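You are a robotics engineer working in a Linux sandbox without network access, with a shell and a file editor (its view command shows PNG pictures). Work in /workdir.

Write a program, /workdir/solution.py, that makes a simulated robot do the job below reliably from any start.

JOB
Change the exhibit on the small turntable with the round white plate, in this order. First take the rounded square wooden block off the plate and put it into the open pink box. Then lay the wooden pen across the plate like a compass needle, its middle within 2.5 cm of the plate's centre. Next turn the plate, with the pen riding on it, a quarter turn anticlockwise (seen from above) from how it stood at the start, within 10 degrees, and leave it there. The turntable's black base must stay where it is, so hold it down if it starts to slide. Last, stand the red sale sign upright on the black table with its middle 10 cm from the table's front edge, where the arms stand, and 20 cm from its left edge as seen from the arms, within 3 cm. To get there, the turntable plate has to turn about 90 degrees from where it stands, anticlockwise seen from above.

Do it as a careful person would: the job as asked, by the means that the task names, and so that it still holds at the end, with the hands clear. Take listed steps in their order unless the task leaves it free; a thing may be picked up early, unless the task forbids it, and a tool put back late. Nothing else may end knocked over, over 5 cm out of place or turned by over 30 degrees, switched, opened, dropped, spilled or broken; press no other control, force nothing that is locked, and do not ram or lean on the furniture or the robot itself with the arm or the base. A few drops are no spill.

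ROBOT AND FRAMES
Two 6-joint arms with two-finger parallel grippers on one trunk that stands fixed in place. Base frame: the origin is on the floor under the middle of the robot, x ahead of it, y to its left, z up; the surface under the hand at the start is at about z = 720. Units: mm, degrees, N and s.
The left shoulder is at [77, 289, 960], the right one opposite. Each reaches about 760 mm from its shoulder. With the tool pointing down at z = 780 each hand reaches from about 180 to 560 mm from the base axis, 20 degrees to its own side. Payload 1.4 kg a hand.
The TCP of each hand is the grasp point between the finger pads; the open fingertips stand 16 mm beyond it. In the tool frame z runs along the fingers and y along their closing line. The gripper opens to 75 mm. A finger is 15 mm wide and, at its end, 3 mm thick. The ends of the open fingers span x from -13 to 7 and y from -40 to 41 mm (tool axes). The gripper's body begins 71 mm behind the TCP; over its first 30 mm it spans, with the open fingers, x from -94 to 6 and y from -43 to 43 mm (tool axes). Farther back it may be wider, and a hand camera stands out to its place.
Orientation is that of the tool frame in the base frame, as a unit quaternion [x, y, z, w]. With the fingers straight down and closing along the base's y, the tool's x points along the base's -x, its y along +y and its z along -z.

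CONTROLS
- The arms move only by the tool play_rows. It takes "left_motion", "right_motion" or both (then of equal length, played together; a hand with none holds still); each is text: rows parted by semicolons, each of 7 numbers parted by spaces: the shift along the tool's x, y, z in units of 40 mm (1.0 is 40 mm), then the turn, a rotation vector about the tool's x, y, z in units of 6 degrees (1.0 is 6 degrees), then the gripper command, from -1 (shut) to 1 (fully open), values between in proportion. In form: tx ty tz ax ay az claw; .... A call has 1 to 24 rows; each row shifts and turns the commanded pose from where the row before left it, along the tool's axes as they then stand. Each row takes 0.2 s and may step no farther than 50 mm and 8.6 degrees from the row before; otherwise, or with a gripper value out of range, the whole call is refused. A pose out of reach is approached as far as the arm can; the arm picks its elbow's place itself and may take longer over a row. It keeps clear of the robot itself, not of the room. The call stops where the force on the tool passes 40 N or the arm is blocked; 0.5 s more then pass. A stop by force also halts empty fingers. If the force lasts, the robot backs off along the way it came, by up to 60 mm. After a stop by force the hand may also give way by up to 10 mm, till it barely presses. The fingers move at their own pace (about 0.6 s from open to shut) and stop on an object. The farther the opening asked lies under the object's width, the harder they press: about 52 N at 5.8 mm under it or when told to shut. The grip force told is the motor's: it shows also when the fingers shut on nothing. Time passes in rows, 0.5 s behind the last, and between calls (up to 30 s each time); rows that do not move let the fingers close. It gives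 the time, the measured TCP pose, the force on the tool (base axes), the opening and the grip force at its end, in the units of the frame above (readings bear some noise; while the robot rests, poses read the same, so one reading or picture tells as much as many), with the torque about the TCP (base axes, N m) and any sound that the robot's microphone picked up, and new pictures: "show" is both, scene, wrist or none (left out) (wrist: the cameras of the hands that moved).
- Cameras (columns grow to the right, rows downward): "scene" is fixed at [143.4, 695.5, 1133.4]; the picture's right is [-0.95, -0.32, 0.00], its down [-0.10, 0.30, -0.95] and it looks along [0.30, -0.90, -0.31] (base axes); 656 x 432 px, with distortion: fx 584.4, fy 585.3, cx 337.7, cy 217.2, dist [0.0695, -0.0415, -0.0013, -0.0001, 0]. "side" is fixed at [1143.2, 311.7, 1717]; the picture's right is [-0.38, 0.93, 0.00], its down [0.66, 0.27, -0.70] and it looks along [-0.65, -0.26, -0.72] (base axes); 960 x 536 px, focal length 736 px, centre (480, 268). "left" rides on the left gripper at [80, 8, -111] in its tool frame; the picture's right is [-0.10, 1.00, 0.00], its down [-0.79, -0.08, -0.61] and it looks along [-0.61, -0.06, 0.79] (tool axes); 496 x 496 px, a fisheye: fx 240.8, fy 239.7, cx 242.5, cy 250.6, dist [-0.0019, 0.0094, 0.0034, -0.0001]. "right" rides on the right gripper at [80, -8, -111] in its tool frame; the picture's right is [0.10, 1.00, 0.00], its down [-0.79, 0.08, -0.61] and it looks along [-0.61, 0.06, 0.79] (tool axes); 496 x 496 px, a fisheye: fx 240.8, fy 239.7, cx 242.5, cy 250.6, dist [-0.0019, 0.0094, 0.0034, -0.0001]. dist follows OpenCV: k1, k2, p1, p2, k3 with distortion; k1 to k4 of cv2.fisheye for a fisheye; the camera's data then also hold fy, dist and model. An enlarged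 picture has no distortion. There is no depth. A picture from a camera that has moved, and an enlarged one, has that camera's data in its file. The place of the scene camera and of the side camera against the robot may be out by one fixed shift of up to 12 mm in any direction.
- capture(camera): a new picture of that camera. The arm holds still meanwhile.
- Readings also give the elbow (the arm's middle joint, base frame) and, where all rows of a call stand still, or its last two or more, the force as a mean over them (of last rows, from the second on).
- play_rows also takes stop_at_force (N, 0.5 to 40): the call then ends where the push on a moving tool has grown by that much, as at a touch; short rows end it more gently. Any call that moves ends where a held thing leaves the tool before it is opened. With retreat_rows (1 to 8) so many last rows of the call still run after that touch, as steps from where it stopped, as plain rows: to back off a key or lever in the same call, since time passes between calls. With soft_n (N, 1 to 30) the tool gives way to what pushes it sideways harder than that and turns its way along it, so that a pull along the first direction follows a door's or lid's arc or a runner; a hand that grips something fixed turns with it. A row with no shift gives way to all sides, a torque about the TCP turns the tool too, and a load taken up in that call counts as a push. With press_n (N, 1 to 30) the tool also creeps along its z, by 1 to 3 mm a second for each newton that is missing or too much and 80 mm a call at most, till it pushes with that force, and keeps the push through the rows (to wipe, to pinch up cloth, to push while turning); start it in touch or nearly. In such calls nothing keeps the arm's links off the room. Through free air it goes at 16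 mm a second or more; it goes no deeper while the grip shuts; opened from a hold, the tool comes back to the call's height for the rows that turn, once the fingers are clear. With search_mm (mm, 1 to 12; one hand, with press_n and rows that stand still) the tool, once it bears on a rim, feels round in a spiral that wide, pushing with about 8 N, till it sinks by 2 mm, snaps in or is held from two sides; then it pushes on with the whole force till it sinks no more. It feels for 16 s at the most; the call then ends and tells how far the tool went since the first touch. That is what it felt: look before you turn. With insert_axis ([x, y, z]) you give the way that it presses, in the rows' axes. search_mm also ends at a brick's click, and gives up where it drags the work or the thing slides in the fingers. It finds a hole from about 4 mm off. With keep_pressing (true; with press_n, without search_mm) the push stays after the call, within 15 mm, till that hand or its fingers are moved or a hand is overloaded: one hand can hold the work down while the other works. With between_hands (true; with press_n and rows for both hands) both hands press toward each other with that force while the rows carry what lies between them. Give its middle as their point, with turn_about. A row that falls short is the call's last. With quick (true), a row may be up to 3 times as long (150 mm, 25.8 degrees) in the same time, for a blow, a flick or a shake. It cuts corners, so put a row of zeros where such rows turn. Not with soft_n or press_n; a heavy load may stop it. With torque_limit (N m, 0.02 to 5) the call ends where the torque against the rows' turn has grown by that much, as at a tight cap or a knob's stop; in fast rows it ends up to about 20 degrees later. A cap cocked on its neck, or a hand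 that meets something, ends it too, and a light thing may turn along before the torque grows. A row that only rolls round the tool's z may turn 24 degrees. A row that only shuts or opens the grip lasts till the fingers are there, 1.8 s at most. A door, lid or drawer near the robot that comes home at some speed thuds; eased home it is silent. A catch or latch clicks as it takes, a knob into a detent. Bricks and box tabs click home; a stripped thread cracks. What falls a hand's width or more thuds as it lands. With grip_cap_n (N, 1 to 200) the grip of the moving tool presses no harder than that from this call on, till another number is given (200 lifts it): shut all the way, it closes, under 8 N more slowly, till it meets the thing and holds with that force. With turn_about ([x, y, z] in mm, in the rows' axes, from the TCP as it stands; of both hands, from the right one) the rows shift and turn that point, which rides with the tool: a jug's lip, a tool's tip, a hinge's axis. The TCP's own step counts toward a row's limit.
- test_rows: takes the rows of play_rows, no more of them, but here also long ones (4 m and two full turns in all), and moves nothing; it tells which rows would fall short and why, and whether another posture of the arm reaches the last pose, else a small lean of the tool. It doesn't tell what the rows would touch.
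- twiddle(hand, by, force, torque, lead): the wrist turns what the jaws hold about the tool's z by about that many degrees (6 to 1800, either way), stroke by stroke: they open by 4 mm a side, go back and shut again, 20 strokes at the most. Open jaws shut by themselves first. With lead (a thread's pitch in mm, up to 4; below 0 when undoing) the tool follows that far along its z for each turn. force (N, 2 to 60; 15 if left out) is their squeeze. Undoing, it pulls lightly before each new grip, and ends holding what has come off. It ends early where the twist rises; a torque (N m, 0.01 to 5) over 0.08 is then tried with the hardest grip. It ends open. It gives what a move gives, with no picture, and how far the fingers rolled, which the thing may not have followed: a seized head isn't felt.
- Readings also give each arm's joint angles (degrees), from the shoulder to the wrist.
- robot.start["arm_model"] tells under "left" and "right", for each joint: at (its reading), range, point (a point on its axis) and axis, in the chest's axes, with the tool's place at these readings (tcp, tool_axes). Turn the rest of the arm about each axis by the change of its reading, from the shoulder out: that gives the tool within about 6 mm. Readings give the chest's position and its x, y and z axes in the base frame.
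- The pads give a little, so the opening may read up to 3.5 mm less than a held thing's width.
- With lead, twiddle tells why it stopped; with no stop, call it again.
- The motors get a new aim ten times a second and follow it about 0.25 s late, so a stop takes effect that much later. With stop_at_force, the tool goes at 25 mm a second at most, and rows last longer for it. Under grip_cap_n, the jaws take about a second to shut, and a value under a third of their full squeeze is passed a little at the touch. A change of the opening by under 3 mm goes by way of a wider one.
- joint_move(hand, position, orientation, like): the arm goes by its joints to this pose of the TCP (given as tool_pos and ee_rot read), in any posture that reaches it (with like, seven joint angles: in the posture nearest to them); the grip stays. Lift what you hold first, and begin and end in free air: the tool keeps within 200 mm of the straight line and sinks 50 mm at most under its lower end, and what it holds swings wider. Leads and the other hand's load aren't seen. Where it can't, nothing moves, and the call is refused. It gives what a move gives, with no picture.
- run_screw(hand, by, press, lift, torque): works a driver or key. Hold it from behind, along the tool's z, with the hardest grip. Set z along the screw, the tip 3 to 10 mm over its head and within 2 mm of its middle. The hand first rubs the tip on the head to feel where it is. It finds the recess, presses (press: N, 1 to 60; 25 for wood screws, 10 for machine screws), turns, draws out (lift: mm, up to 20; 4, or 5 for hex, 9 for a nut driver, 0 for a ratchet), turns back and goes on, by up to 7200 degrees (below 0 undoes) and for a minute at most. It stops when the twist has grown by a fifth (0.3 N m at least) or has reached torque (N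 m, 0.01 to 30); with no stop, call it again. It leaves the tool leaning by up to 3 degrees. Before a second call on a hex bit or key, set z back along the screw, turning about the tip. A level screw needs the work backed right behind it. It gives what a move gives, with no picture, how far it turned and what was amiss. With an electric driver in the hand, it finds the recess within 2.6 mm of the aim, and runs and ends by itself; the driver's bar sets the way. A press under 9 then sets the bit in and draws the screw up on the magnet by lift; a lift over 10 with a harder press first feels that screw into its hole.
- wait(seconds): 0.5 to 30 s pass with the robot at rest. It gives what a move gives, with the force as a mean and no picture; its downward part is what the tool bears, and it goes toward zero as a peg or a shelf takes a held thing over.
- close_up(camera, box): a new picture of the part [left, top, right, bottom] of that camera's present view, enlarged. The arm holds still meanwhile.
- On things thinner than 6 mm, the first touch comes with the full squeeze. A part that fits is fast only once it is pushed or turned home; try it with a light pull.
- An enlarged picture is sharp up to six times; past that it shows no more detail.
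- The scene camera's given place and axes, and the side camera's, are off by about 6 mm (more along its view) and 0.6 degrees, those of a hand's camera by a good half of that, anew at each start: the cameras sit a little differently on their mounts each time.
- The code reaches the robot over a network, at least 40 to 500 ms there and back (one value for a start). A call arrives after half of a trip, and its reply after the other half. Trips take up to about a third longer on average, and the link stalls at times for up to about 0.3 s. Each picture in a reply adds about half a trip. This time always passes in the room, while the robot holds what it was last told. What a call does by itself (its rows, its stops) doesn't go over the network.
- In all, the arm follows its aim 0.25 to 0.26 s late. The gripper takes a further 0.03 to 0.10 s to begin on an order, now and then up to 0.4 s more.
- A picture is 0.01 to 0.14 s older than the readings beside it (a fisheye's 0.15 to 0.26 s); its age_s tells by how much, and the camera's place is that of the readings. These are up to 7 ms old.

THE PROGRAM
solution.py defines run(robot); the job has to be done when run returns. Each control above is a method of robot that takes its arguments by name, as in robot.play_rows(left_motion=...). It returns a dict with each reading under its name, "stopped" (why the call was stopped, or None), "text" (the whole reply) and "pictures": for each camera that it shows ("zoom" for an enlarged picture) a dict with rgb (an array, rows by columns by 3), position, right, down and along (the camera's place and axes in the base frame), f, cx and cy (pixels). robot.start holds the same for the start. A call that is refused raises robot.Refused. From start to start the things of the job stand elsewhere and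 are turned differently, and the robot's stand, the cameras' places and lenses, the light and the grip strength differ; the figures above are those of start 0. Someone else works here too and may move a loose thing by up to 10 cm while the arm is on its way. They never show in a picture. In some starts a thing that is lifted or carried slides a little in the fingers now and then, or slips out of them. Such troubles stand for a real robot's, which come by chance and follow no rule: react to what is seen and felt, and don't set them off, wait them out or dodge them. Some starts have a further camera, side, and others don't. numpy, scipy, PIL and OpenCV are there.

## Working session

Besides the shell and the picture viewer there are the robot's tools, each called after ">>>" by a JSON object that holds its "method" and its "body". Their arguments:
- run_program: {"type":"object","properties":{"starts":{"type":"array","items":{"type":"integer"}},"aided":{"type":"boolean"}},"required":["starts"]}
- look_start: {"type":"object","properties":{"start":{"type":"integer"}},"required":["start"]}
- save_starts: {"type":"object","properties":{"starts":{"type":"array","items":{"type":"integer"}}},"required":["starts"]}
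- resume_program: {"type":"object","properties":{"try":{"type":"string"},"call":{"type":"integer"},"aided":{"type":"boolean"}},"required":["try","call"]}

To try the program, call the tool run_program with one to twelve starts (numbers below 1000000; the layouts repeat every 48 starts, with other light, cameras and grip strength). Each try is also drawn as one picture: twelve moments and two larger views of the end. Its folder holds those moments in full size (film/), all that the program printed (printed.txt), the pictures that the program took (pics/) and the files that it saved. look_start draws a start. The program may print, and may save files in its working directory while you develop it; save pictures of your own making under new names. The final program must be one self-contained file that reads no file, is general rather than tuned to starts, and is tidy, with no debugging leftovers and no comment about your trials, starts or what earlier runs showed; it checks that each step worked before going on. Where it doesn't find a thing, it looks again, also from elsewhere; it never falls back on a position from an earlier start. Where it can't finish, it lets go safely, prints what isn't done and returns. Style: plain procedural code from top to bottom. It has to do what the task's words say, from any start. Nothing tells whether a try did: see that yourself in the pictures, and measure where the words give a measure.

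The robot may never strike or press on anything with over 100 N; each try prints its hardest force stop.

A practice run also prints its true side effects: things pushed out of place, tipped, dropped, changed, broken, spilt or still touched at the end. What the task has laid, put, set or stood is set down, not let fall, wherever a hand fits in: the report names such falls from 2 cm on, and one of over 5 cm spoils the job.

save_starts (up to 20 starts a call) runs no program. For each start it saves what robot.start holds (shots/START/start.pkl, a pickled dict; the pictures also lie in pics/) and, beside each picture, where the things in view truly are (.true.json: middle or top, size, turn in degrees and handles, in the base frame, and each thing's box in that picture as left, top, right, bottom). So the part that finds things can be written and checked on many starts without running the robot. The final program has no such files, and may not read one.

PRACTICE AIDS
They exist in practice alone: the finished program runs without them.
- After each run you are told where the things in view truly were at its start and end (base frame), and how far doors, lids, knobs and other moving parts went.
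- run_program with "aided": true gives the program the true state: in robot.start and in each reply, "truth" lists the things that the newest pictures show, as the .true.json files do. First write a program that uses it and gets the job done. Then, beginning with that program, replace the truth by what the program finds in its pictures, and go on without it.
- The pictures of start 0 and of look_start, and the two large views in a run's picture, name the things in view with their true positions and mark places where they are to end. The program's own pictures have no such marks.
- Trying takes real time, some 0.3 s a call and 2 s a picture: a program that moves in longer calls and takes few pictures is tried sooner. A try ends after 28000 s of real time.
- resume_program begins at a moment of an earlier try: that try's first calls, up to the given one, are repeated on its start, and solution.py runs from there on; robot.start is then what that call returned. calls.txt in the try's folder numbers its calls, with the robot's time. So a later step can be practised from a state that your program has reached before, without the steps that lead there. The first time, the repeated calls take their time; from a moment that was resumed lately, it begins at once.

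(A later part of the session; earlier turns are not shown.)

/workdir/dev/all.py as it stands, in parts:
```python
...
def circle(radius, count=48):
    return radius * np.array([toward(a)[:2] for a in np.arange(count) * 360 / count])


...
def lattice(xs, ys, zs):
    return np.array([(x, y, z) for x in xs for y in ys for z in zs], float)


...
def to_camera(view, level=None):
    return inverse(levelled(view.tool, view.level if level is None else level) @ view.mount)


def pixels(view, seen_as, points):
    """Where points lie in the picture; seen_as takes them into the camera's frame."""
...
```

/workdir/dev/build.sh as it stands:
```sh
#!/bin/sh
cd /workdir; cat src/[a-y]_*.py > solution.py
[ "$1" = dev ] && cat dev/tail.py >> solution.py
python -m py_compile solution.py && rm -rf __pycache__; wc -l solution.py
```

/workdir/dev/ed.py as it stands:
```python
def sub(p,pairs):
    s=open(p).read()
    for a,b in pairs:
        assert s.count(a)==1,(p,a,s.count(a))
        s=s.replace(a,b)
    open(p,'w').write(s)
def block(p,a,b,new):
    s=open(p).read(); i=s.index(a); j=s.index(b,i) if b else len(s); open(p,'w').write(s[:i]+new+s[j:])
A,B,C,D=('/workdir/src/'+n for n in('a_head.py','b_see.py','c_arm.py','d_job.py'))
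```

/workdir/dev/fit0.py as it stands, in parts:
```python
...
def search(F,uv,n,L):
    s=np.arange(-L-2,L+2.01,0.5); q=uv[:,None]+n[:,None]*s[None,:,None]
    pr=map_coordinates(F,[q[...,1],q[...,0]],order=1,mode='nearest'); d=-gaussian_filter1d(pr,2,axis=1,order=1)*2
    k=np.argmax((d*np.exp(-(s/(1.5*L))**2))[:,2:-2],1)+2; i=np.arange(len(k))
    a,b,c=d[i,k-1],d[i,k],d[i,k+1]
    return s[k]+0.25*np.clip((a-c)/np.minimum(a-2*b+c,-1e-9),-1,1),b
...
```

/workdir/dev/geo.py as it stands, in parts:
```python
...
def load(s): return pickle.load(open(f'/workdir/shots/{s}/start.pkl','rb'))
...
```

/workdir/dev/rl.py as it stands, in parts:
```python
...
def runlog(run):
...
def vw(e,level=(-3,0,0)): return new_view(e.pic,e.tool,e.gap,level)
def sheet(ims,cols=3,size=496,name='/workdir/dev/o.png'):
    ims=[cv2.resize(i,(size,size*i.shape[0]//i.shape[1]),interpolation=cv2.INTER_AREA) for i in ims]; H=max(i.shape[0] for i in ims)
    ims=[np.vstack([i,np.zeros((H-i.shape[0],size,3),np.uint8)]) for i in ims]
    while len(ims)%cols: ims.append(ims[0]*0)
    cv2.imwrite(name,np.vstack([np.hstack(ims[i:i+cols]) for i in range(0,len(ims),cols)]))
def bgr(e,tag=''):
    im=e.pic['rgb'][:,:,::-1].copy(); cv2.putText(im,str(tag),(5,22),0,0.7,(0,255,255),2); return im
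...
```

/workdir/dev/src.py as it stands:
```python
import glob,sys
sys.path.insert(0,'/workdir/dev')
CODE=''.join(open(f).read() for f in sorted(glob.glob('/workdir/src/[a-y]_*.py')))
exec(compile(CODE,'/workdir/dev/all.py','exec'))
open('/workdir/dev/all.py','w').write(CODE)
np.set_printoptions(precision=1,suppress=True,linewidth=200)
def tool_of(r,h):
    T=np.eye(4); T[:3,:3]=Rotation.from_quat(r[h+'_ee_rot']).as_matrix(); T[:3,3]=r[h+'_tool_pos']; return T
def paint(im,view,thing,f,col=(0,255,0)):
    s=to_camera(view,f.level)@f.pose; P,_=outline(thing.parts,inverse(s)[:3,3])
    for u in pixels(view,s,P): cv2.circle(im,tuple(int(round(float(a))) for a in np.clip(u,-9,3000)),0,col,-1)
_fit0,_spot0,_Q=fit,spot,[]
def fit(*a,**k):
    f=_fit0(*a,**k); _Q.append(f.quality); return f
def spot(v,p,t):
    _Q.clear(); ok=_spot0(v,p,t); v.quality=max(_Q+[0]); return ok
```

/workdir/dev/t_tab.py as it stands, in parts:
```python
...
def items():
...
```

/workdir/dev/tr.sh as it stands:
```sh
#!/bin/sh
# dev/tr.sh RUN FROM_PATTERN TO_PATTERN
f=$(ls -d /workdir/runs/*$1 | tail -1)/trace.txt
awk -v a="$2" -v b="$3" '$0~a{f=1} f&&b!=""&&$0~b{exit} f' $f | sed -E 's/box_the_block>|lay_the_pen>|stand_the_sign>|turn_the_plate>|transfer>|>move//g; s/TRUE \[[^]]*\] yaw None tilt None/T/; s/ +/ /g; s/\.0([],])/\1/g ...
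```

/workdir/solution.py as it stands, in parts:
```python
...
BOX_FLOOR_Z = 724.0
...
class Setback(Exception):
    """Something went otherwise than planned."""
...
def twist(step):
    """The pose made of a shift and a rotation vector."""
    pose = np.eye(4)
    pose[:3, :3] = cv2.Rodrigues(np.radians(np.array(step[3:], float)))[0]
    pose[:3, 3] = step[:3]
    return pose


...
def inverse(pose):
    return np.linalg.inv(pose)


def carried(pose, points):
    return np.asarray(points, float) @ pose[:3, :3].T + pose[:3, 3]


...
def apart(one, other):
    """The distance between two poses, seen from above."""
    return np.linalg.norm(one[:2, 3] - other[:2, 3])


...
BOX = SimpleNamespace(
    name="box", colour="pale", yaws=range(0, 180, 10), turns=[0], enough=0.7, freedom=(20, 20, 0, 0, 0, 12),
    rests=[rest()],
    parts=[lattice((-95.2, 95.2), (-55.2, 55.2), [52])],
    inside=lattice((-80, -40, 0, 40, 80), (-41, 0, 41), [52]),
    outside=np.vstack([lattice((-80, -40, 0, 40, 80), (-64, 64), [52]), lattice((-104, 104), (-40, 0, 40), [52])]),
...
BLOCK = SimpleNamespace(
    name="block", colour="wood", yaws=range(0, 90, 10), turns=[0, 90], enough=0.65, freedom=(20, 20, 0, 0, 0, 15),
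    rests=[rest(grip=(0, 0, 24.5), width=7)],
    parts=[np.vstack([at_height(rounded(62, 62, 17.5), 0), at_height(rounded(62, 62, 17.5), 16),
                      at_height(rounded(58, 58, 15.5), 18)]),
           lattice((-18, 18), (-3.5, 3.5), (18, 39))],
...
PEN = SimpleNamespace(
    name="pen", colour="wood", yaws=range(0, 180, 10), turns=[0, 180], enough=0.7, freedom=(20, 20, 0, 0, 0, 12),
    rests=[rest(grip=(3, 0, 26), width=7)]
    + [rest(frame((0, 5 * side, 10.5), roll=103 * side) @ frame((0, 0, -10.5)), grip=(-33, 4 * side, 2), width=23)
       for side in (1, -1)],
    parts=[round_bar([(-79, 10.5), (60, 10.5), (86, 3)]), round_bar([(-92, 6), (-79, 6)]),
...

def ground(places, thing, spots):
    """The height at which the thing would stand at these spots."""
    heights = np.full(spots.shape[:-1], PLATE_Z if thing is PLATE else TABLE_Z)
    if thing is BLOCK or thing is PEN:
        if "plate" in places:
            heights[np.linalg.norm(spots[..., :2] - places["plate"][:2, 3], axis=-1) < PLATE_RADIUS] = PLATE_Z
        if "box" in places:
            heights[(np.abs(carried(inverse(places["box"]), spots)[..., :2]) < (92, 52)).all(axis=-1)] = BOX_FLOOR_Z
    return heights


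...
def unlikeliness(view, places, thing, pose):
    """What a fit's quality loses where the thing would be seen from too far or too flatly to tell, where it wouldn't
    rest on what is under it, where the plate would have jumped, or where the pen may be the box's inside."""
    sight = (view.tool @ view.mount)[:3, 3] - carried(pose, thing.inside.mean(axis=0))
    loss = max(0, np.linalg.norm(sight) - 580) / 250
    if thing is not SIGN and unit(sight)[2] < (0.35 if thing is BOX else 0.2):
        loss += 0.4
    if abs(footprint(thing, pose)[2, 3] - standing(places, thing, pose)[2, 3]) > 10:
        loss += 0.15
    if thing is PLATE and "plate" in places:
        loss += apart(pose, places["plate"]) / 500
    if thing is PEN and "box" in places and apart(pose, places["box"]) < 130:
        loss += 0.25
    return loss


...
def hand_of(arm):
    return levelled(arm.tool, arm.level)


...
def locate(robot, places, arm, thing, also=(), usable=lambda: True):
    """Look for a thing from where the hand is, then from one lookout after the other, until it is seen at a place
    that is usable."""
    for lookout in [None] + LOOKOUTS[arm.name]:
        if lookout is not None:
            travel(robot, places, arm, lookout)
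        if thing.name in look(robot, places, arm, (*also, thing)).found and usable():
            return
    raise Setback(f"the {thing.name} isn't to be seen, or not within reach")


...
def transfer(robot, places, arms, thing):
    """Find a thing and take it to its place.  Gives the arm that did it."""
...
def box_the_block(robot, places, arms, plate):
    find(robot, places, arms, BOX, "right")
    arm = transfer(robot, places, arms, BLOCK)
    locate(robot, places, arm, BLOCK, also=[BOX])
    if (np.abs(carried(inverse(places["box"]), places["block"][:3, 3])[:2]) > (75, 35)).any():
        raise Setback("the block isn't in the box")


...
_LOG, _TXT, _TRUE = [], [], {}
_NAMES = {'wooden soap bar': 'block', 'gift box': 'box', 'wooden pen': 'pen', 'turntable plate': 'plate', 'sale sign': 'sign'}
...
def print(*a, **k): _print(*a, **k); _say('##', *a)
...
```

```bash
cd /workdir && python3 - <<'EOF'
exec(open('/workdir/dev/ed.py').read())
sub(B,[('''or where the pen may be the box's inside."""''','''or where it may be a thing that looks like it."""'''),
('''    if thing is PEN and "box" in places and apart(pose, places["box"]) < 130:
        loss += 0.25
''','''    for mistaken, twin, reach in (PEN, "box", 130), (BLOCK, "pen", 70):
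        if thing is mistaken and twin in places and apart(pose, places[twin]) < reach:
            loss += 0.25
''')])
sub(D,[('''    arm = transfer(robot, places, arms, BLOCK)
    locate(robot, places, arm, BLOCK, also=[BOX])
    if (np.abs(carried(inverse(places["box"]), places["block"][:3, 3])[:2]) > (75, 35)).any():
        raise Setback("the block isn't in the box")
''','''    arm = transfer(robot, places, arms, BLOCK)
    locate(robot, places, arm, BLOCK, also=[BOX], usable=lambda: in_the_box(places, places["block"][:3, 3]))
'''),
('''isn't to be seen, or not within reach")''','''isn't to be seen where it is needed")''')])
sub(B,[('''def ground(places, thing, spots):''','''def in_the_box(places, spots):
    return (np.abs(carried(inverse(places["box"]), spots)[..., :2]) < (92, 52)).all(axis=-1)


def ground(places, thing, spots):'''),
('''heights[(np.abs(carried(inverse(places["box"]), spots)[..., :2]) < (92, 52)).all(axis=-1)] = BOX_FLOOR_Z''','''heights[in_the_box(places, spots)] = BOX_FLOOR_Z''')])
EOF
cat > dev/tail_drop.py <<'EOF'

_play, _advance, _D = play, advance, {}
def advance(robot, places, arm, goal, leg):
    if arm.load and arm.load.name == DROP and 'done' not in _D and 'at' not in _D:
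        _D['at'] = np.random.default_rng().uniform(*SPAN) * apart(goal, hand_of(arm)); _D['from'] = arm.tool.copy()
    _advance(robot, places, arm, goal, leg)
def play(robot, arm, steps, openings):
    if 'at' in _D and 'done' not in _D:
        p = arm.tool
        for k, s in enumerate(steps):
            p = p @ twist(s)
            if apart(p, _D['from']) > _D['at'] + 25:
                _D['done'] = 1; n = min(len(steps), k + 3); rows = list(steps[:n]); op = [0] * k + [16] * (n - k)
                try: _play(robot, arm, rows, op)
                except Setback: pass
                _play(robot, arm, np.zeros((3, 6)), [0] * 3)
                t = [t for t in _LOG[-1][2].get('truth', []) if _NAMES.get(t['name']) == DROP and 'centre' in t]
                print('DROPPED at', round(_D['at']), t and (t[0]['centre'], t[0]['yaw'], t[0]['tilt']))
                raise Setback('dropped')
    _play(robot, arm, steps, openings)
def _skip(*a, **k): pass
for _n in SKIP: globals()[_n] = _skip
EOF
cat > dev/build_drop.sh <<'EOF'
#!/bin/sh
cd /workdir; dev/build.sh dev
case $1 in
block) S="'lay_the_pen turn_the_plate stand_the_sign check_the_exhibit'";;
pen) S="'turn_the_plate stand_the_sign check_the_exhibit'";;
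sign) S="'box_the_block lay_the_pen turn_the_plate check_the_exhibit'";;
esac
echo "DROP, SPAN, SKIP = '$1', ($2, $3), $S.split()" >> solution.py; cat dev/tail_drop.py >> solution.py
EOF
chmod +x dev/build_drop.sh; dev/build_drop.sh block 0.15 0.9; awk 'length>120' src/*.py
```

```text
1229 solution.py
```

>>> {"method": "run_program", "body": {"starts": [125,126,127,128,129,130,131,132], "aided": true}}

```text
start 125: the program ran to its end; ended at 101 s after 52 calls; force stops 0; side effects: none; picture: runs/023_start125/film.png
truly, at the start (base frame, mm): wooden soap bar middle [430.0, -60.0, 782.0], turned -90.0 degrees; gift box top [289.0, -309.0, 724.0], turned 83.0 degrees; wooden pen middle [335.0, 176.0, 741.0], turned 0.0 degrees; show turntable top top [430.0, -50.0, 762.0], turned -90.0 degrees; turntable plate middle [430.0, -50.0, 758.0], turned to 0.0 degrees (shut 0.0, open 360.0); sale sign middle [541.0, 104.0, 805.0], turned -90.0 degrees; display table front strip top [355.0, -300.0, 720.0], turned -90.0 degrees; show turntable middle [411.0, -50.0, 736.0], turned -90.0 degrees; turntable key middle [318.0, -50.0, 745.0], slid to -0.0 (shut 0.0, open 3.0); gift box middle [289.0, -309.0, 746.0], turned 83.0 degrees; near case latch middle [683.0, -324.0, 888.0], turned to 176.0 degrees (shut 0.0, open 176.0)
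truly, at the end (base frame, mm): wooden soap bar middle [291.0, -306.0, 743.0], turned 111.0 degrees; gift box top [289.0, -309.0, 724.0], turned 83.0 degrees; wooden pen middle [335.0, 176.0, 741.0], turned 0.0 degrees; show turntable top top [430.0, -50.0, 762.0], turned -88.0 degrees; turntable plate middle [430.0, -50.0, 758.0], turned to 1.8 degrees (shut 0.0, open 360.0); sale sign middle [541.0, 104.0, 805.0], turned -90.0 degrees; display table front strip top [355.0, -300.0, 720.0], turned -90.0 degrees; show turntable middle [411.0, -50.0, 736.0], turned -90.0 degrees; gift box middle [289.0, -309.0, 746.0], turned 83.0 degrees; turntable key middle [318.0, -50.0, 745.0], slid to -0.0 (shut 0.0, open 3.0); near case latch middle [683.0, -324.0, 888.0], turned to 176.0 degrees (shut 0.0, open 176.0); near stay arm middle [538.0, -694.0, 982.0], turned to -0.0 degrees (shut -4.0, open 175.0)
truly, parts that move: turntable plate turns from 0 (shut) to 360 (open) degrees: 0 at the start, 0 to 2.7 on the way, 1.8 at the end; turntable key slides from 0 (shut) to 3 (open) mm: -0 at the start, -0 to -0 on the way, -0 at the end; near case latch turns from 0 (shut) to 176 (open) degrees: 176 at the start, 176 to 176 on the way, 176 at the end; near stay arm turns from -4 (shut) to 175 (open) degrees: -0 at the start, -0 to -0 on the way, -0 at the end
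DROPPED at 54 ([447.0, -124.0, 782.0], -134.0, 0)
setback: dropped
done
calls 52 pictures 15 cpu 9

start 126: the program ran to its end; ended at 255 s after 185 calls; force stops 0; side effects: soap tipped; picture: runs/023_start126/film.png
truly, at the start (base frame, mm): wooden soap bar middle [430.0, -110.0, 782.0], turned -90.0 degrees; gift box top [371.0, -366.0, 724.0], turned -60.0 degrees; wooden pen middle [371.0, 40.0, 741.0], turned 0.0 degrees; show turntable top top [430.0, -100.0, 762.0], turned -90.0 degrees; turntable plate middle [430.0, -100.0, 758.0], turned to 0.0 degrees (shut 0.0, open 360.0); sale sign middle [585.0, -17.0, 805.0], turned -90.0 degrees; display table front strip top [355.0, -350.0, 720.0], turned -90.0 degrees; show turntable middle [411.0, -100.0, 736.0], turned -90.0 degrees; gift box middle [371.0, -366.0, 746.0], turned -60.0 degrees; turntable key middle [318.0, -100.0, 745.0], slid to -0.0 (shut 0.0, open 3.0); near case latch middle [683.0, -374.0, 888.0], turned to 176.0 degrees (shut 0.0, open 176.0)
truly, at the end (base frame, mm): wooden soap bar middle [443.0, -307.0, 746.0], turned 169.0 degrees; gift box top [370.0, -367.0, 724.0], turned -60.0 degrees; wooden pen middle [371.0, 40.0, 741.0], turned 0.0 degrees; show turntable top top [430.0, -100.0, 762.0], turned -90.0 degrees; turntable plate middle [430.0, -100.0, 758.0], turned to 0.2 degrees (shut 0.0, open 360.0); sale sign middle [585.0, -17.0, 805.0], turned -90.0 degrees; display table front strip top [355.0, -350.0, 720.0], turned -90.0 degrees; show turntable middle [411.0, -100.0, 736.0], turned -90.0 degrees; gift box middle [370.0, -367.0, 746.0], turned -60.0 degrees; turntable key middle [318.0, -100.0, 745.0], slid to -0.0 (shut 0.0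, open 3.0); near case latch middle [683.0, -374.0, 888.0], turned to 176.0 degrees (shut 0.0, open 176.0)
truly, parts that move: turntable plate turns from 0 (shut) to 360 (open) degrees: 0 at the start, 0 to 0.2 on the way, 0.2 at the end; turntable key slides from 0 (shut) to 3 (open) mm: -0 at the start, -0 to -0 on the way, -0 at the end; near case latch turns from 0 (shut) to 176 (open) degrees: 176 at the start, 176 to 176 on the way, 176 at the end; near stay arm turns from -4 (shut) to 175 (open) degrees: -0 at the start, -0 to -0 on the way, -0 at the end
DROPPED at 67 ([443.0, -307.0, 746.0], 169.0, 122)
setback: dropped
setback: the block isn't to be seen where it is needed
setback: the arm has no clear way to the block
setback: the block isn't to be seen where it is needed
setback: the block isn't to be seen where it is needed
not done: box the block,  skip,  skip,  skip,  skip
calls 185 pictures 87 cpu 35

start 127: the program ran to its end; ended at 108 s after 65 calls; force stops 0; side effects: none; picture: runs/023_start127/film.png
truly, at the start (base frame, mm): wooden soap bar middle [430.0, -60.0, 782.0], turned -90.0 degrees; gift box top [327.0, -398.0, 724.0], turned -111.0 degrees; wooden pen middle [463.0, 119.0, 741.0], turned 0.0 degrees; show turntable top top [430.0, -50.0, 762.0], turned -90.0 degrees; turntable plate middle [430.0, -50.0, 758.0], turned to 0.0 degrees (shut 0.0, open 360.0); sale sign middle [718.0, -37.0, 805.0], turned -90.0 degrees; display table front strip top [355.0, -300.0, 720.0], turned -90.0 degrees; show turntable middle [411.0, -50.0, 736.0], turned -90.0 degrees; turntable key middle [318.0, -50.0, 745.0], slid to -0.0 (shut 0.0, open 3.0); gift box middle [327.0, -398.0, 746.0], turned -111.0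 degrees; near case latch middle [683.0, -324.0, 888.0], turned to 176.0 degrees (shut 0.0, open 176.0)
truly, at the end (base frame, mm): wooden soap bar middle [325.0, -400.0, 743.0], turned -149.0 degrees; gift box top [327.0, -398.0, 724.0], turned -111.0 degrees; wooden pen middle [463.0, 119.0, 741.0], turned 0.0 degrees; show turntable top top [430.0, -50.0, 762.0], turned -91.0 degrees; turntable plate middle [430.0, -50.0, 758.0], turned to -0.6 degrees (shut 0.0, open 360.0); sale sign middle [718.0, -37.0, 805.0], turned -90.0 degrees; display table front strip top [355.0, -300.0, 720.0], turned -90.0 degrees; show turntable middle [411.0, -50.0, 736.0], turned -90.0 degrees; gift box middle [327.0, -398.0, 746.0], turned -111.0 degrees; turntable key middle [318.0, -50.0, 745.0], slid to -0.0 (shut 0.0, open 3.0); near case latch middle [683.0, -324.0, 888.0], turned to 176.0 degrees (shut 0.0, open 176.0); near stay arm middle [538.0, -694.0, 982.0], turned to -0.0 degrees (shut -4.0, open 175.0)
truly, parts that move: turntable plate turns from 0 (shut) to 360 (open) degrees: 0 at the start, -0.8 to 0.2 on the way, -0.6 at the end; turntable key slides from 0 (shut) to 3 (open) mm: -0 at the start, -0 to -0 on the way, -0 at the end; near case latch turns from 0 (shut) to 176 (open) degrees: 176 at the start, 176 to 176 on the way, 176 at the end; near stay arm turns from -4 (shut) to 175 (open) degrees: -0 at the start, -0 to -0 on the way, -0 at the end
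setback: the fingers missed the block
DROPPED at 133 ([394.0, -185.0, 739.0], -131.0, 0)
setback: dropped
done
calls 65 pictures 18 cpu 9

start 128: the program ran to its end; ended at 228 s after 151 calls; force stops 0; side effects: none; picture: runs/023_start128/film.png
truly, at the start (base frame, mm): wooden soap bar middle [430.0, -10.0, 782.0], turned -90.0 degrees; gift box top [394.0, -272.0, 724.0], turned -80.0 degrees; wooden pen middle [446.0, 240.0, 741.0], turned 0.0 degrees; show turntable top top [430.0, 0.0, 762.0], turned -90.0 degrees; turntable plate middle [430.0, 0.0, 758.0], turned to 0.0 degrees (shut 0.0, open 360.0); sale sign middle [646.0, 147.0, 805.0], turned -90.0 degrees; display table front strip top [355.0, -250.0, 720.0], turned -90.0 degrees; show turntable middle [411.0, 0.0, 736.0], turned -90.0 degrees; turntable key middle [318.0, 0.0, 745.0], slid to -0.0 (shut 0.0, open 3.0); gift box middle [394.0, -272.0, 746.0], turned -80.0 degrees; near case latch middle [683.0, -274.0, 888.0], turned to 176.0 degrees (shut 0.0, open 176.0)
truly, at the end (base frame, mm): wooden soap bar middle [401.0, -183.0, 791.0], turned -148.0 degrees; gift box top [394.0, -272.0, 724.0], turned -80.0 degrees; wooden pen middle [446.0, 240.0, 741.0], turned 0.0 degrees; show turntable top top [430.0, 0.0, 762.0], turned -90.0 degrees; turntable plate middle [430.0, 0.0, 758.0], turned to 0.1 degrees (shut 0.0, open 360.0); sale sign middle [646.0, 147.0, 805.0], turned -90.0 degrees; display table front strip top [355.0, -250.0, 720.0], turned -90.0 degrees; show turntable middle [411.0, 0.0, 736.0], turned -90.0 degrees; gift box middle [394.0, -272.0, 746.0], turned -80.0 degrees; near case latch middle [683.0, -274.0, 888.0], turned to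 176.0 degrees (shut 0.0, open 176.0); turntable key middle [318.0, 0.0, 745.0], slid to -0.0 (shut 0.0, open 3.0); near stay arm middle [538.0, -644.0, 982.0], turned to -0.0 degrees (shut -4.0, open 175.0); wooden perfume bottle middle [656.0, -604.0, 928.0], turned 92.0 degrees; large wooden spanner middle [737.0, -468.0, 931.0], turned 1.0 degrees
truly, parts that move: turntable plate turns from 0 (shut) to 360 (open) degrees: 0 at the start, 0 to 0.1 on the way, 0.1 at the end; turntable key slides from 0 (shut) to 3 (open) mm: -0 at the start, -0 to -0 on the way, -0 at the end; near case latch turns from 0 (shut) to 176 (open) degrees: 176 at the start, 176 to 176 on the way, 176 at the end; near stay arm turns from -4 (shut) to 175 (open) degrees: -0 at the start, -0 to -0 on the way, -0 at the end
DROPPED at 149 ([401.0, -183.0, 791.0], -148.0, 0)
setback: dropped
setback: the block isn't to be seen where it is needed
setback: the block isn't to be seen where it is needed
setback: the block isn't to be seen where it is needed
setback: the block isn't to be seen where it is needed
not done: box the block,  skip,  skip,  skip,  skip
calls 151 pictures 73 cpu 29

start 129: the program ran to its end; ended at 214 s after 138 calls; force stops 0; side effects: soap tipped; picture: runs/023_start129/film.png
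truly, at the start (base frame, mm): wooden soap bar middle [430.0, -60.0, 782.0], turned -90.0 degrees; gift box top [393.0, -312.0, 724.0], turned 43.0 degrees; wooden pen middle [313.0, 208.0, 741.0], turned 0.0 degrees; show turntable top top [430.0, -50.0, 762.0], turned -90.0 degrees; turntable plate middle [430.0, -50.0, 758.0], turned to 0.0 degrees (shut 0.0, open 360.0); sale sign middle [595.0, 18.0, 805.0], turned -90.0 degrees; display table front strip top [355.0, -300.0, 720.0], turned -90.0 degrees; show turntable middle [411.0, -50.0, 736.0], turned -90.0 degrees; gift box middle [393.0, -312.0, 746.0], turned 43.0 degrees; turntable key middle [318.0, -50.0, 745.0], slid to -0.0 (shut 0.0, open 3.0); near case latch middle [683.0, -324.0, 888.0], turned to 176.0 degrees (shut 0.0, open 176.0)
truly, at the end (base frame, mm): wooden soap bar middle [401.0, -282.0, 764.0], turned -172.0 degrees; gift box top [393.0, -312.0, 724.0], turned 43.0 degrees; wooden pen middle [313.0, 208.0, 741.0], turned 0.0 degrees; show turntable top top [430.0, -50.0, 762.0], turned -90.0 degrees; turntable plate middle [430.0, -50.0, 758.0], turned to 0.0 degrees (shut 0.0, open 360.0); sale sign middle [595.0, 18.0, 805.0], turned -90.0 degrees; display table front strip top [355.0, -300.0, 720.0], turned -90.0 degrees; show turntable middle [411.0, -50.0, 736.0], turned -90.0 degrees; gift box middle [393.0, -312.0, 746.0], turned 43.0 degrees; turntable key middle [318.0, -50.0, 745.0], slid to -0.0 (shut 0.0, open 3.0); near case latch middle [683.0, -324.0, 888.0], turned to 176.0 degrees (shut 0.0, open 176.0); near stay arm middle [538.0, -694.0, 982.0], turned to -0.0 degrees (shut -4.0, open 175.0)
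truly, parts that move: turntable plate turns from 0 (shut) to 360 (open) degrees: 0 at the start, 0 to 0 on the way, 0 at the end; turntable key slides from 0 (shut) to 3 (open) mm: -0 at the start, -0 to -0 on the way, -0 at the end; near case latch turns from 0 (shut) to 176 (open) degrees: 176 at the start, 176 to 176 on the way, 176 at the end; near stay arm turns from -4 (shut) to 175 (open) degrees: -0 at the start, -0 to -0 on the way, -0 at the end
DROPPED at 202 ([401.0, -282.0, 764.0], -172.0, 45)
setback: dropped
setback: the block isn't to be seen where it is needed
setback: the block isn't to be seen where it is needed
setback: the block isn't to be seen where it is needed
setback: the block isn't to be seen where it is needed
not done: box the block,  skip,  skip,  skip,  skip
calls 138 pictures 65 cpu 20

start 130: the program ran to its end; ended at 106 s after 66 calls; force stops 0; side effects: none; picture: runs/023_start130/film.png
truly, at the start (base frame, mm): wooden soap bar middle [480.0, -110.0, 782.0], turned -90.0 degrees; gift box top [425.0, -416.0, 724.0], turned -5.0 degrees; wooden pen middle [420.0, 29.0, 741.0], turned 0.0 degrees; show turntable top top [480.0, -100.0, 762.0], turned -90.0 degrees; turntable plate middle [480.0, -100.0, 758.0], turned to 0.0 degrees (shut 0.0, open 360.0); sale sign middle [661.0, 101.0, 805.0], turned -90.0 degrees; display table front strip top [405.0, -350.0, 720.0], turned -90.0 degrees; show turntable middle [461.0, -100.0, 736.0], turned -90.0 degrees; turntable key middle [368.0, -100.0, 745.0], slid to -0.0 (shut 0.0, open 3.0); gift box middle [425.0, -416.0, 746.0], turned -5.0 degrees; near case latch middle [733.0, -374.0, 888.0], turned to 176.0 degrees (shut 0.0, open 176.0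)
truly, at the end (base frame, mm): wooden soap bar middle [424.0, -418.0, 743.0], turned 170.0 degrees; gift box top [425.0, -416.0, 724.0], turned -5.0 degrees; wooden pen middle [420.0, 29.0, 741.0], turned 0.0 degrees; show turntable top top [480.0, -100.0, 762.0], turned -95.0 degrees; turntable plate middle [480.0, -100.0, 758.0], turned to -4.9 degrees (shut 0.0, open 360.0); sale sign middle [661.0, 101.0, 805.0], turned -90.0 degrees; display table front strip top [405.0, -350.0, 720.0], turned -90.0 degrees; show turntable middle [461.0, -100.0, 736.0], turned -90.0 degrees; gift box middle [425.0, -416.0, 746.0], turned -5.0 degrees; turntable key middle [368.0, -100.0, 745.0], slid to -0.0 (shut 0.0, open 3.0); near case latch middle [733.0, -374.0, 888.0], turned to 176.0 degrees (shut 0.0, open 176.0)
truly, parts that move: turntable plate turns from 0 (shut) to 360 (open) degrees: 0 at the start, -4.9 to 0 on the way, -4.9 at the end; turntable key slides from 0 (shut) to 3 (open) mm: -0 at the start, -0 to -0 on the way, -0 at the end; near case latch turns from 0 (shut) to 176 (open) degrees: 176 at the start, 176 to 176 on the way, 176 at the end; near stay arm turns from -4 (shut) to 175 (open) degrees: -0 at the start, -0 to -0 on the way, -0 at the end
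setback: the fingers missed the block
DROPPED at 165 ([433.0, -243.0, 739.0], -146.0, 0)
setback: dropped
done
calls 66 pictures 18 cpu 7

start 131: the program ran to its end; ended at 105 s after 68 calls; force stops 0; side effects: none; picture: runs/023_start131/film.png
truly, at the start (base frame, mm): wooden soap bar middle [430.0, -60.0, 782.0], turned -90.0 degrees; gift box top [386.0, -402.0, 724.0], turned 98.0 degrees; wooden pen middle [320.0, 173.0, 741.0], turned 0.0 degrees; show turntable top top [430.0, -50.0, 762.0], turned -90.0 degrees; turntable plate middle [430.0, -50.0, 758.0], turned to 0.0 degrees (shut 0.0, open 360.0); sale sign middle [674.0, -43.0, 805.0], turned -90.0 degrees; display table front strip top [355.0, -300.0, 720.0], turned -90.0 degrees; show turntable middle [411.0, -50.0, 736.0], turned -90.0 degrees; turntable key middle [318.0, -50.0, 745.0], slid to -0.0 (shut 0.0, open 3.0); gift box middle [386.0, -402.0, 746.0], turned 98.0 degrees; near case latch middle [683.0, -324.0, 888.0], turned to 176.0 degrees (shut 0.0, open 176.0)
truly, at the end (base frame, mm): wooden soap bar middle [384.0, -402.0, 743.0], turned 170.0 degrees; gift box top [386.0, -402.0, 724.0], turned 98.0 degrees; wooden pen middle [320.0, 173.0, 741.0], turned 0.0 degrees; show turntable top top [430.0, -50.0, 762.0], turned -90.0 degrees; turntable plate middle [430.0, -50.0, 758.0], turned to -0.2 degrees (shut 0.0, open 360.0); sale sign middle [674.0, -43.0, 805.0], turned -90.0 degrees; display table front strip top [355.0, -300.0, 720.0], turned -90.0 degrees; show turntable middle [411.0, -50.0, 736.0], turned -90.0 degrees; gift box middle [386.0, -402.0, 746.0], turned 98.0 degrees; turntable key middle [318.0, -50.0, 745.0], slid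 to -0.0 (shut 0.0, open 3.0); near case latch middle [681.0, -326.0, 888.0], turned to 176.0 degrees (shut 0.0, open 176.0); near stay arm middle [537.0, -696.0, 982.0], turned to -0.0 degrees (shut -4.0, open 175.0)
truly, parts that move: turntable plate turns from 0 (shut) to 360 (open) degrees: 0 at the start, -0.2 to 0 on the way, -0.2 at the end; turntable key slides from 0 (shut) to 3 (open) mm: -0 at the start, -0 to -0 on the way, -0 at the end; near case latch turns from 0 (shut) to 176 (open) degrees: 176 at the start, 176 to 176 on the way, 176 at the end; near stay arm turns from -4 (shut) to 175 (open) degrees: -0 at the start, -0 to -0 on the way, -0 at the end
DROPPED at 137 ([415.0, -206.0, 739.0], -133.0, 0)
setback: dropped
setback: the right arm was stopped: stopped in row 10 (right hand): the held thing left the tool; the commanded pose is now the measured one
done
calls 68 pictures 19 cpu 8

start 132: the program ran to its end; ended at 86 s after 53 calls; force stops 0; side effects: none; picture: runs/023_start132/film.png
truly, at the start (base frame, mm): wooden soap bar middle [430.0, -110.0, 782.0], turned -90.0 degrees; gift box top [397.0, -451.0, 724.0], turned 112.0 degrees; wooden pen middle [376.0, 36.0, 741.0], turned 0.0 degrees; show turntable top top [430.0, -100.0, 762.0], turned -90.0 degrees; turntable plate middle [430.0, -100.0, 758.0], turned to 0.0 degrees (shut 0.0, open 360.0); sale sign middle [654.0, 21.0, 805.0], turned -90.0 degrees; display table front strip top [355.0, -350.0, 720.0], turned -90.0 degrees; show turntable middle [411.0, -100.0, 736.0], turned -90.0 degrees; turntable key middle [318.0, -100.0, 745.0], slid to -0.0 (shut 0.0, open 3.0); gift box middle [397.0, -451.0, 746.0], turned 112.0 degrees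; near case latch middle [683.0, -374.0, 888.0], turned to 176.0 degrees (shut 0.0, open 176.0)
truly, at the end (base frame, mm): wooden soap bar middle [395.0, -451.0, 743.0], turned 169.0 degrees; gift box top [397.0, -451.0, 724.0], turned 112.0 degrees; wooden pen middle [376.0, 36.0, 741.0], turned 0.0 degrees; show turntable top top [430.0, -100.0, 762.0], turned -90.0 degrees; turntable plate middle [430.0, -100.0, 758.0], turned to 0.5 degrees (shut 0.0, open 360.0); sale sign middle [654.0, 21.0, 805.0], turned -90.0 degrees; display table front strip top [355.0, -350.0, 720.0], turned -90.0 degrees; show turntable middle [411.0, -100.0, 736.0], turned -90.0 degrees; gift box middle [397.0, -451.0, 746.0], turned 112.0 degrees; turntable key middle [318.0, -100.0, 745.0], slid to -0.0 (shut 0.0, open 3.0); near case latch middle [683.0, -374.0, 888.0], turned to 176.0 degrees (shut 0.0, open 176.0)
truly, parts that move: turntable plate turns from 0 (shut) to 360 (open) degrees: 0 at the start, 0 to 0.5 on the way, 0.5 at the end; turntable key slides from 0 (shut) to 3 (open) mm: -0 at the start, -0 to -0 on the way, -0 at the end; near case latch turns from 0 (shut) to 176 (open) degrees: 176 at the start, 176 to 176 on the way, 176 at the end; near stay arm turns from -4 (shut) to 175 (open) degrees: -0 at the start, -0 to -0 on the way, -0 at the end
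DROPPED at 270 ([398.0, -405.0, 743.0], -166.0, 0)
setback: dropped
done
calls 53 pictures 15 cpu 6
```

```bash
cd /workdir && python3 - <<'EOF'
import pickle,glob,os
for d in sorted(glob.glob('runs/01[5-9]_*')+glob.glob('runs/02*')):
    if not os.path.exists(d+'/log.pkl'): continue
    st,L=pickle.load(open(d+'/log.pkl','rb')); seen={}
    for n,(name,kw,r) in enumerate([(0,0,st)]+L):
        for t in r.get('truth',[]):
            if t['name'] in('near case latch','near stay arm','far case latch') and 'centre' in t:
                c=t['centre']; o=seen.get(t['name'])
                if o and max(abs(a-b) for a,b in zip(c,o[1]))>1.5: print(d,t['name'],o,n,c)
                seen[t['name']]=(n,c)
EOF
dev/tr.sh 023_start131 'DROPPED' '' | cut -c1-210 | head -48
```

```text
runs/023_start131 near case latch (55, [683.0, -324.0, 888.0]) 56 [681.0, -326.0, 888.0]
runs/023_start131 near stay arm (46, [538.0, -694.0, 982.0]) 57 [537.0, -696.0, 982.0]
## DROPPED at 137 ([415, -206, 739], -133, 0)
24-25 r carry>advance>advance 18 [ 381 -400 836] y-9 p37 err [ 20.8 133.9 0.8] 39.3 gap 0.0 F [ 4 1 -2]
## setback: dropped
27-27 r clear_hands>let_go 1 [ 396 -271 915] y31 p36 err [-1.3 -0.7 1.2] 0.7 gap 74.9 F [ 0 0 -2]
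28-28 r clear_hands>park>travel 1 [ 320 -310 980] y0 p15 err [-0.9 0.5 -0.7] 0.7 gap 74.9 F [-4 0 -2]29 L; plate q0.88 at [417.3 -53.1 762. ] T -0.2; box q0.97 at [ 389.1 -402.7 720. ] yaw 101 tilt 0 TRUE [386,
30 L; plate q0.86 at [417.3 -54. 762. ] T -0.2; block q0.90 at [ 414.2 -206.4 720. ] yaw 51 tilt 0 TRUE [415, -206, 739] yaw -133.0 tilt 0 ; level [ 4.6 1.8 -2.7]
31-32 r pick_up>advance>advance 10 [ 405 -218 833] y51 p25 err [ 0.9 -0.1 -1.2] 0.3 gap 74.9 F [-3 0 0]
33 L; plate q0.99 at [425.8 -51.4 762. ] T -0.2; block q0.92 at [ 420.4 -203.3 720. ] yaw 50 tilt 0 TRUE [415, -206, 739] yaw -133.0 tilt 0 ; level [ 6.8 2. -1.4]
34-34 r pick_up 1 [ 418 -206 785] y50 p25 err [ 0.1 0.7 -0.7] 0.2 gap 50.8 F [-1 -1 2]
35-35 r pick_up 1 [ 418 -206 760] y50 p25 err [ 1.1 0.5 -0.1] 0.3 gap 50.8 F [0 1 2]
37-38 r pick_up 1 [ 418 -206 794] y50 p25 err [-1.1 0.8 0.3] 0.2 gap 5.9 F [ 4 0 -1]
39 L; held q0.92/0.96 [ 420.6 -201.8 755.3] yaw 51 tilt 0 change [ 1.4 -0.6 0. -0. 0. 0.1] TRUE ([414, -206, 774], -132, 0); plate q0.99 at [426.7 -49.3 762. ] T -0.2; level [ 6. 1.9 -1.1]
40-40 r carry>advance>advance 17 [ 384 -401 838] y-9 p25 err [101.1 194.5 -26.3] 34.5 gap 0.0 F [ 3 0 -1]
## setback: the right arm was stopped: stopped in row 10 (right hand): the held thing left the tool; the commanded pose is now the measured one
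42-42 r clear_hands>let_go 1 [ 481 -208 890] y26 p25 err [ 2.6 -0.9 0.3] 0.3 gap 30.0 F [ 0 0 -2]
43-43 r clear_hands>park>travel 1 [ 320 -310 980] y0 p15 err [-3.5 0.9 3. ] 0.5 gap 30.0 F [2 2 1]
44 L; plate q0.90 at [417.3 -53.2 762. ] T -0.2; box q0.98 at [ 389.1 -402.9 720. ] yaw 101 tilt 0 TRUE [386, -402, 746] yaw 98.0 tilt 0 ; level [ 2.1 2.1 -2.6]
45 L; plate q0.90 at [417.5 -53.4 762. ] T -0.2; block q0.90 at [ 460.4 -197.7 720. ] yaw 44 tilt 0 TRUE [460, -199, 739] yaw -139.0 tilt 0 ; level [ 4.1 1.8 -2.9]
47-48 r pick_up>advance>advance 12 [ 450 -208 833] y44 p25 err [ 0.5 -0.3 -2.2] 0.3 gap 74.9 F [ 4 1 -1]
49 L; plate q0.98 at [426.7 -53.7 762. ] T -0.2; block q0.87 at [ 466. -197.4 720. ] yaw 43 tilt 0 TRUE [460, -199, 739] yaw -139.0 tilt 0 ; level [ 6. 2.1 -1.6]
50-50 r pick_up 1 [ 463 -200 785] y43 p25 err [-1.3 -0.9 -0. ] 0.3 gap 51.2 F [1 0 0]
51-51 r pick_up 1 [ 463 -200 760] y43 p25 err [0.3 0.4 0.6] 0.2 gap 51.2 F [-1 0 1]
53-54 r pick_up 1 [ 463 -200 796] y43 p25 err [ 0.4 -0.2 1.3] 0.3 gap 5.9 F [ 1 0 -1]
55 L; held q0.90/0.95 [ 467.6 -197.9 756.3] yaw 43 tilt 0 change [ 0.5 -0.9 -0. 0. -0. 0.2] TRUE ([461, -200, 775], -139, 0); plate q0.99 at [427.7 -53.8 762. ] T -0.2; level [ 4.5 2.2 -1.3]
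56-56 r carry>advance>advance 19 [ 385 -401 840] y-9 p25 err [-0.9 -0.8 -1.1] 0.2 gap 5.9 F [ 5 -1 0]
57 L; held q0.76/0.82 [ 387.8 -404.4 797.9] yaw -9 tilt 0 change [-0.3 -0.7 -0. 0. 0. -0.2] TRUE ([384, -403, 819], 170, 2); plate q0.93 at [417.1 -53.9 762. ] T -0.2; box q0.84 at [ 387.1 -403.6 720. ] yaw 100
58-58 r set_down 1 [ 384 -401 779] y-9 p25 err [0.3 1.2 0.6] 0.1 gap 5.9 F [0 0 2]
59-59 r set_down>lower 1 [ 384 -401 774] y-9 p25 err [-1.8 0.7 -0.4] 0.9 gap 5.9 F [-1 1 1]
60-60 r set_down>lower 1 [ 384 -401 769] y-9 p25 err [ 1.5 -0.7 1.5] 0.7 gap 5.9 F [-1 -1 2]
61-61 r set_down>lower 1 [ 384 -401 765] y-9 p25 err [ 0.1 -0.3 -0.4] 0.4 gap 5.9 F [2 1 1]
63-63 r set_down 1 [ 384 -401 771] y-9 p25 err [ 2.6 -0.8 0. ] 0.5 gap 36.3 F [ 0 0 -2]
64-64 r set_down 1 [ 382 -401 850] y-9 p26 err [-0.3 1.2 -0.7] 0.1 gap 36.3 F [ 1 1 -4]
65 L; plate q0.99 at [415.5 -57.4 762. ] T -0.2; box q0.99 at [ 386.8 -403.8 720. ] yaw 101 tilt 0 TRUE [386, -402, 746] yaw 98.0 tilt 0 ; block q0.82 at [ 385.8 -403.6 724. ] yaw -9 tilt 0 TRUE [384, -402, 743
67-67 r clear_hands>let_go 1 [ 378 -400 929] y-9 p26 err [0.1 1. 2.1] 0.0 gap 74.9 F [ 0 0 -2]
68-68 r clear_hands>park>travel 1 [ 320 -310 980] y0 p15 err [ 1. -1.7 -1.1] 0.2 gap 74.9 F [ 0 0 -1]
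## done
```

View /workdir/start0/pics/000_side.png

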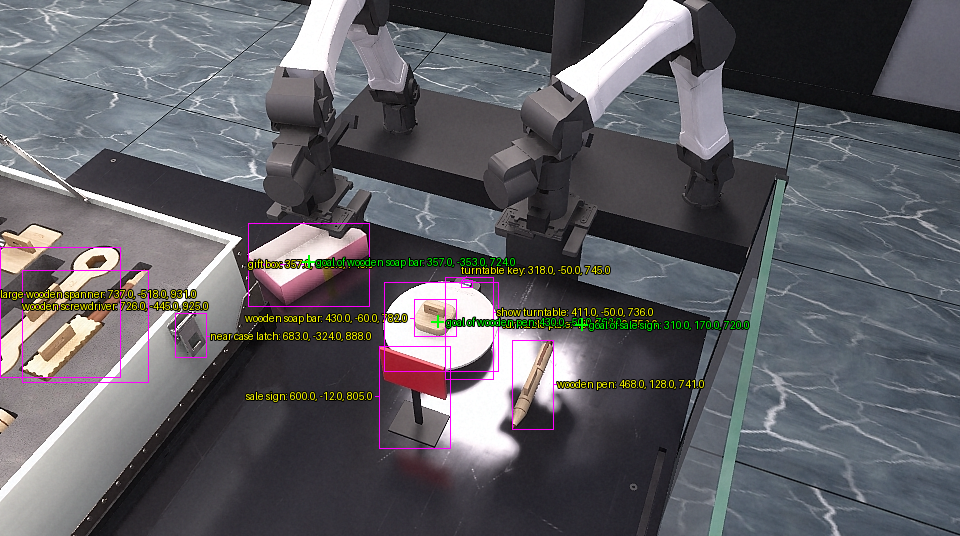

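```bash
cd /workdir && python3 - <<'EOF'
import json,numpy as np
np.set_printoptions(precision=0,suppress=True)
c=json.load(open('start0/pics/000_side.json')); print({k:v for k,v in c.items() if k!='truth'})
P,R,D,A=(np.array(c[k]) for k in('position','right','down','along'))
def ray(u,v): return A+R*(u-c['cx'])/c['f']+D*(v-c['cy'])/c['f']
for nm,uv in ('near-left top',(241,237)),('left top far',(0,465)),('front top right',(0,158)),('latch',(190,335)):
    r=ray(*uv)
    print(nm,[P+r*(z-P[2])/r[2] for z in (900,920,940)])
for nm,uv in ('left bottom',(100,536)),('left bottom near',(268,322)):
    r=ray(*uv); print(nm,P+r*(720-P[2])/r[2])
EOF
ls shots | head -3; python3 - <<'EOF'
import json,glob
for f in sorted(glob.glob('/workdir/shots/*/pics/*side.true.json')+glob.glob('/workdir/shots/*/*side.true.json'))[:1]:
    print(f); 
    for t in json.load(open(f)): print({k:v for k,v in t.items() if k!='box'})
EOF
python3 dev/rl.py 023_start131 29 55 57
```

```text
{'position': [1143.2, 311.7, 1717.0], 'right': [-0.3753, 0.9269, 0.0], 'down': [0.6634, 0.2686, -0.6983], 'along': [-0.6473, -0.2621, -0.7158], 'f': 736.3, 'cx': 480.0, 'cy': 268.0, 'age_s': 0.063}
near-left top [array([ 484., -372.,  900.]), array([ 501., -355.,  920.]), array([ 517., -338.,  940.])]
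left top far [array([ 939., -407.,  900.]), array([ 944., -390.,  920.]), array([ 949., -372.,  940.])]
front top right [array([ 473., -899.,  900.]), array([ 489., -870.,  920.]), array([ 506., -840.,  940.])]
latch [array([ 683., -320.,  900.]), array([ 694., -305.,  920.]), array([ 705., -289.,  940.])]
left bottom [ 925. -349.  720.]
left bottom near [ 506. -350.  720.]
0
1
10
/workdir/shots/0/pics/000_side.true.jsonTraceback (most recent call last):
  File "<stdin>", line 4, in <module>
AttributeError: 'str' object has no attribute 'items'
```

View /workdir/dev/o.png

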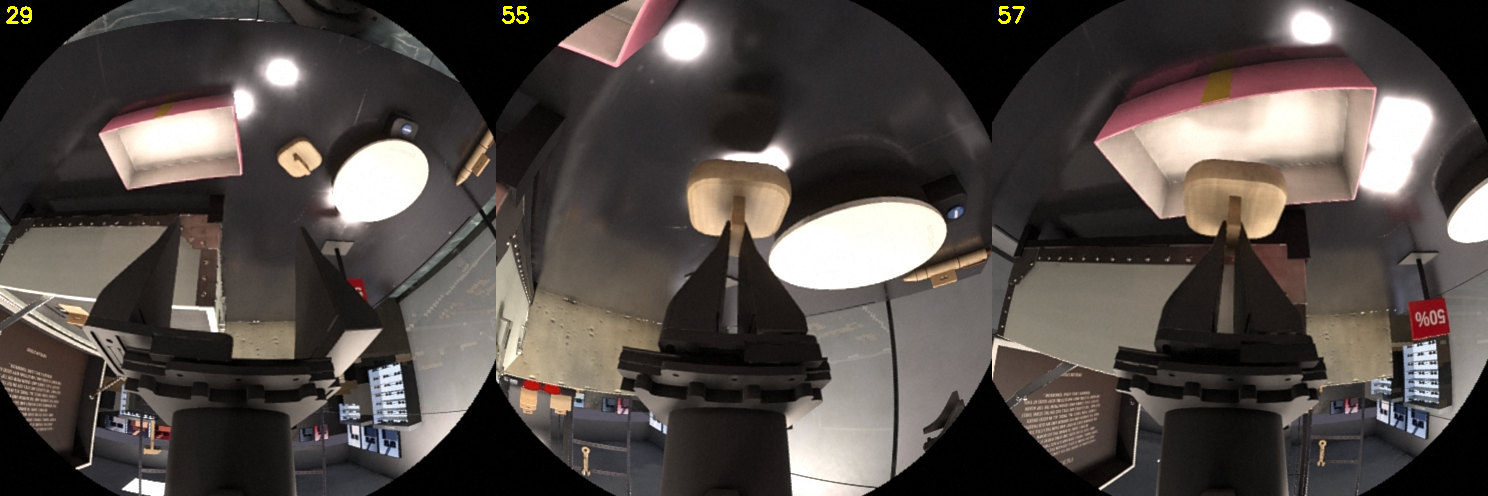

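```bash
cd /workdir && cat > dev/t_case.py <<'EOF'
exec(open('/workdir/dev/rl.py').read().split("if __name__")[0])
import re
X,Y,Z=map(float,sys.argv[1:4]); ims=[]
for run,ns in ('023_start131',(2,29,57)),('022_start116',(2,42,75)):
    E=runlog(run); T=open(glob.glob('/workdir/runs/'+run)[0]+'/trace.txt').read()
    for n in ns:
        e=E[n]; blk=re.search(r'\b%d LOOK \S+\n((?:    .*\n)*)'%n,T).group(1); num=lambda s:[float(x) for x in re.findall(r'-?[\d.]+',s)]
        lv=num(re.search(r'level (.*)',blk).group(1)); v=vw(e,lv)
        pc=np.array(num(re.search(r'plate q\S+ at (\[.*?\])',blk).group(1))); tc=np.r_[pc[:2]+[-220,420],720]
        P=np.vstack([lattice([X],[Y],np.arange(0,Z,5)),lattice([X],np.arange(Y-400,Y,5),[0,Z]),lattice(np.arange(X,X+400,5),[Y],[0,Z])])+tc
        im=bgr(e,n)
        for u in pixels(v,to_camera(v),P): cv2.circle(im,tuple(int(a) for a in np.clip(u,-9,999)),1,(0,255,0),-1)
        ims.append(im)
sheet(ims)
EOF
python3 dev/t_case.py 305 -710 215
```

```text
(no output)
```

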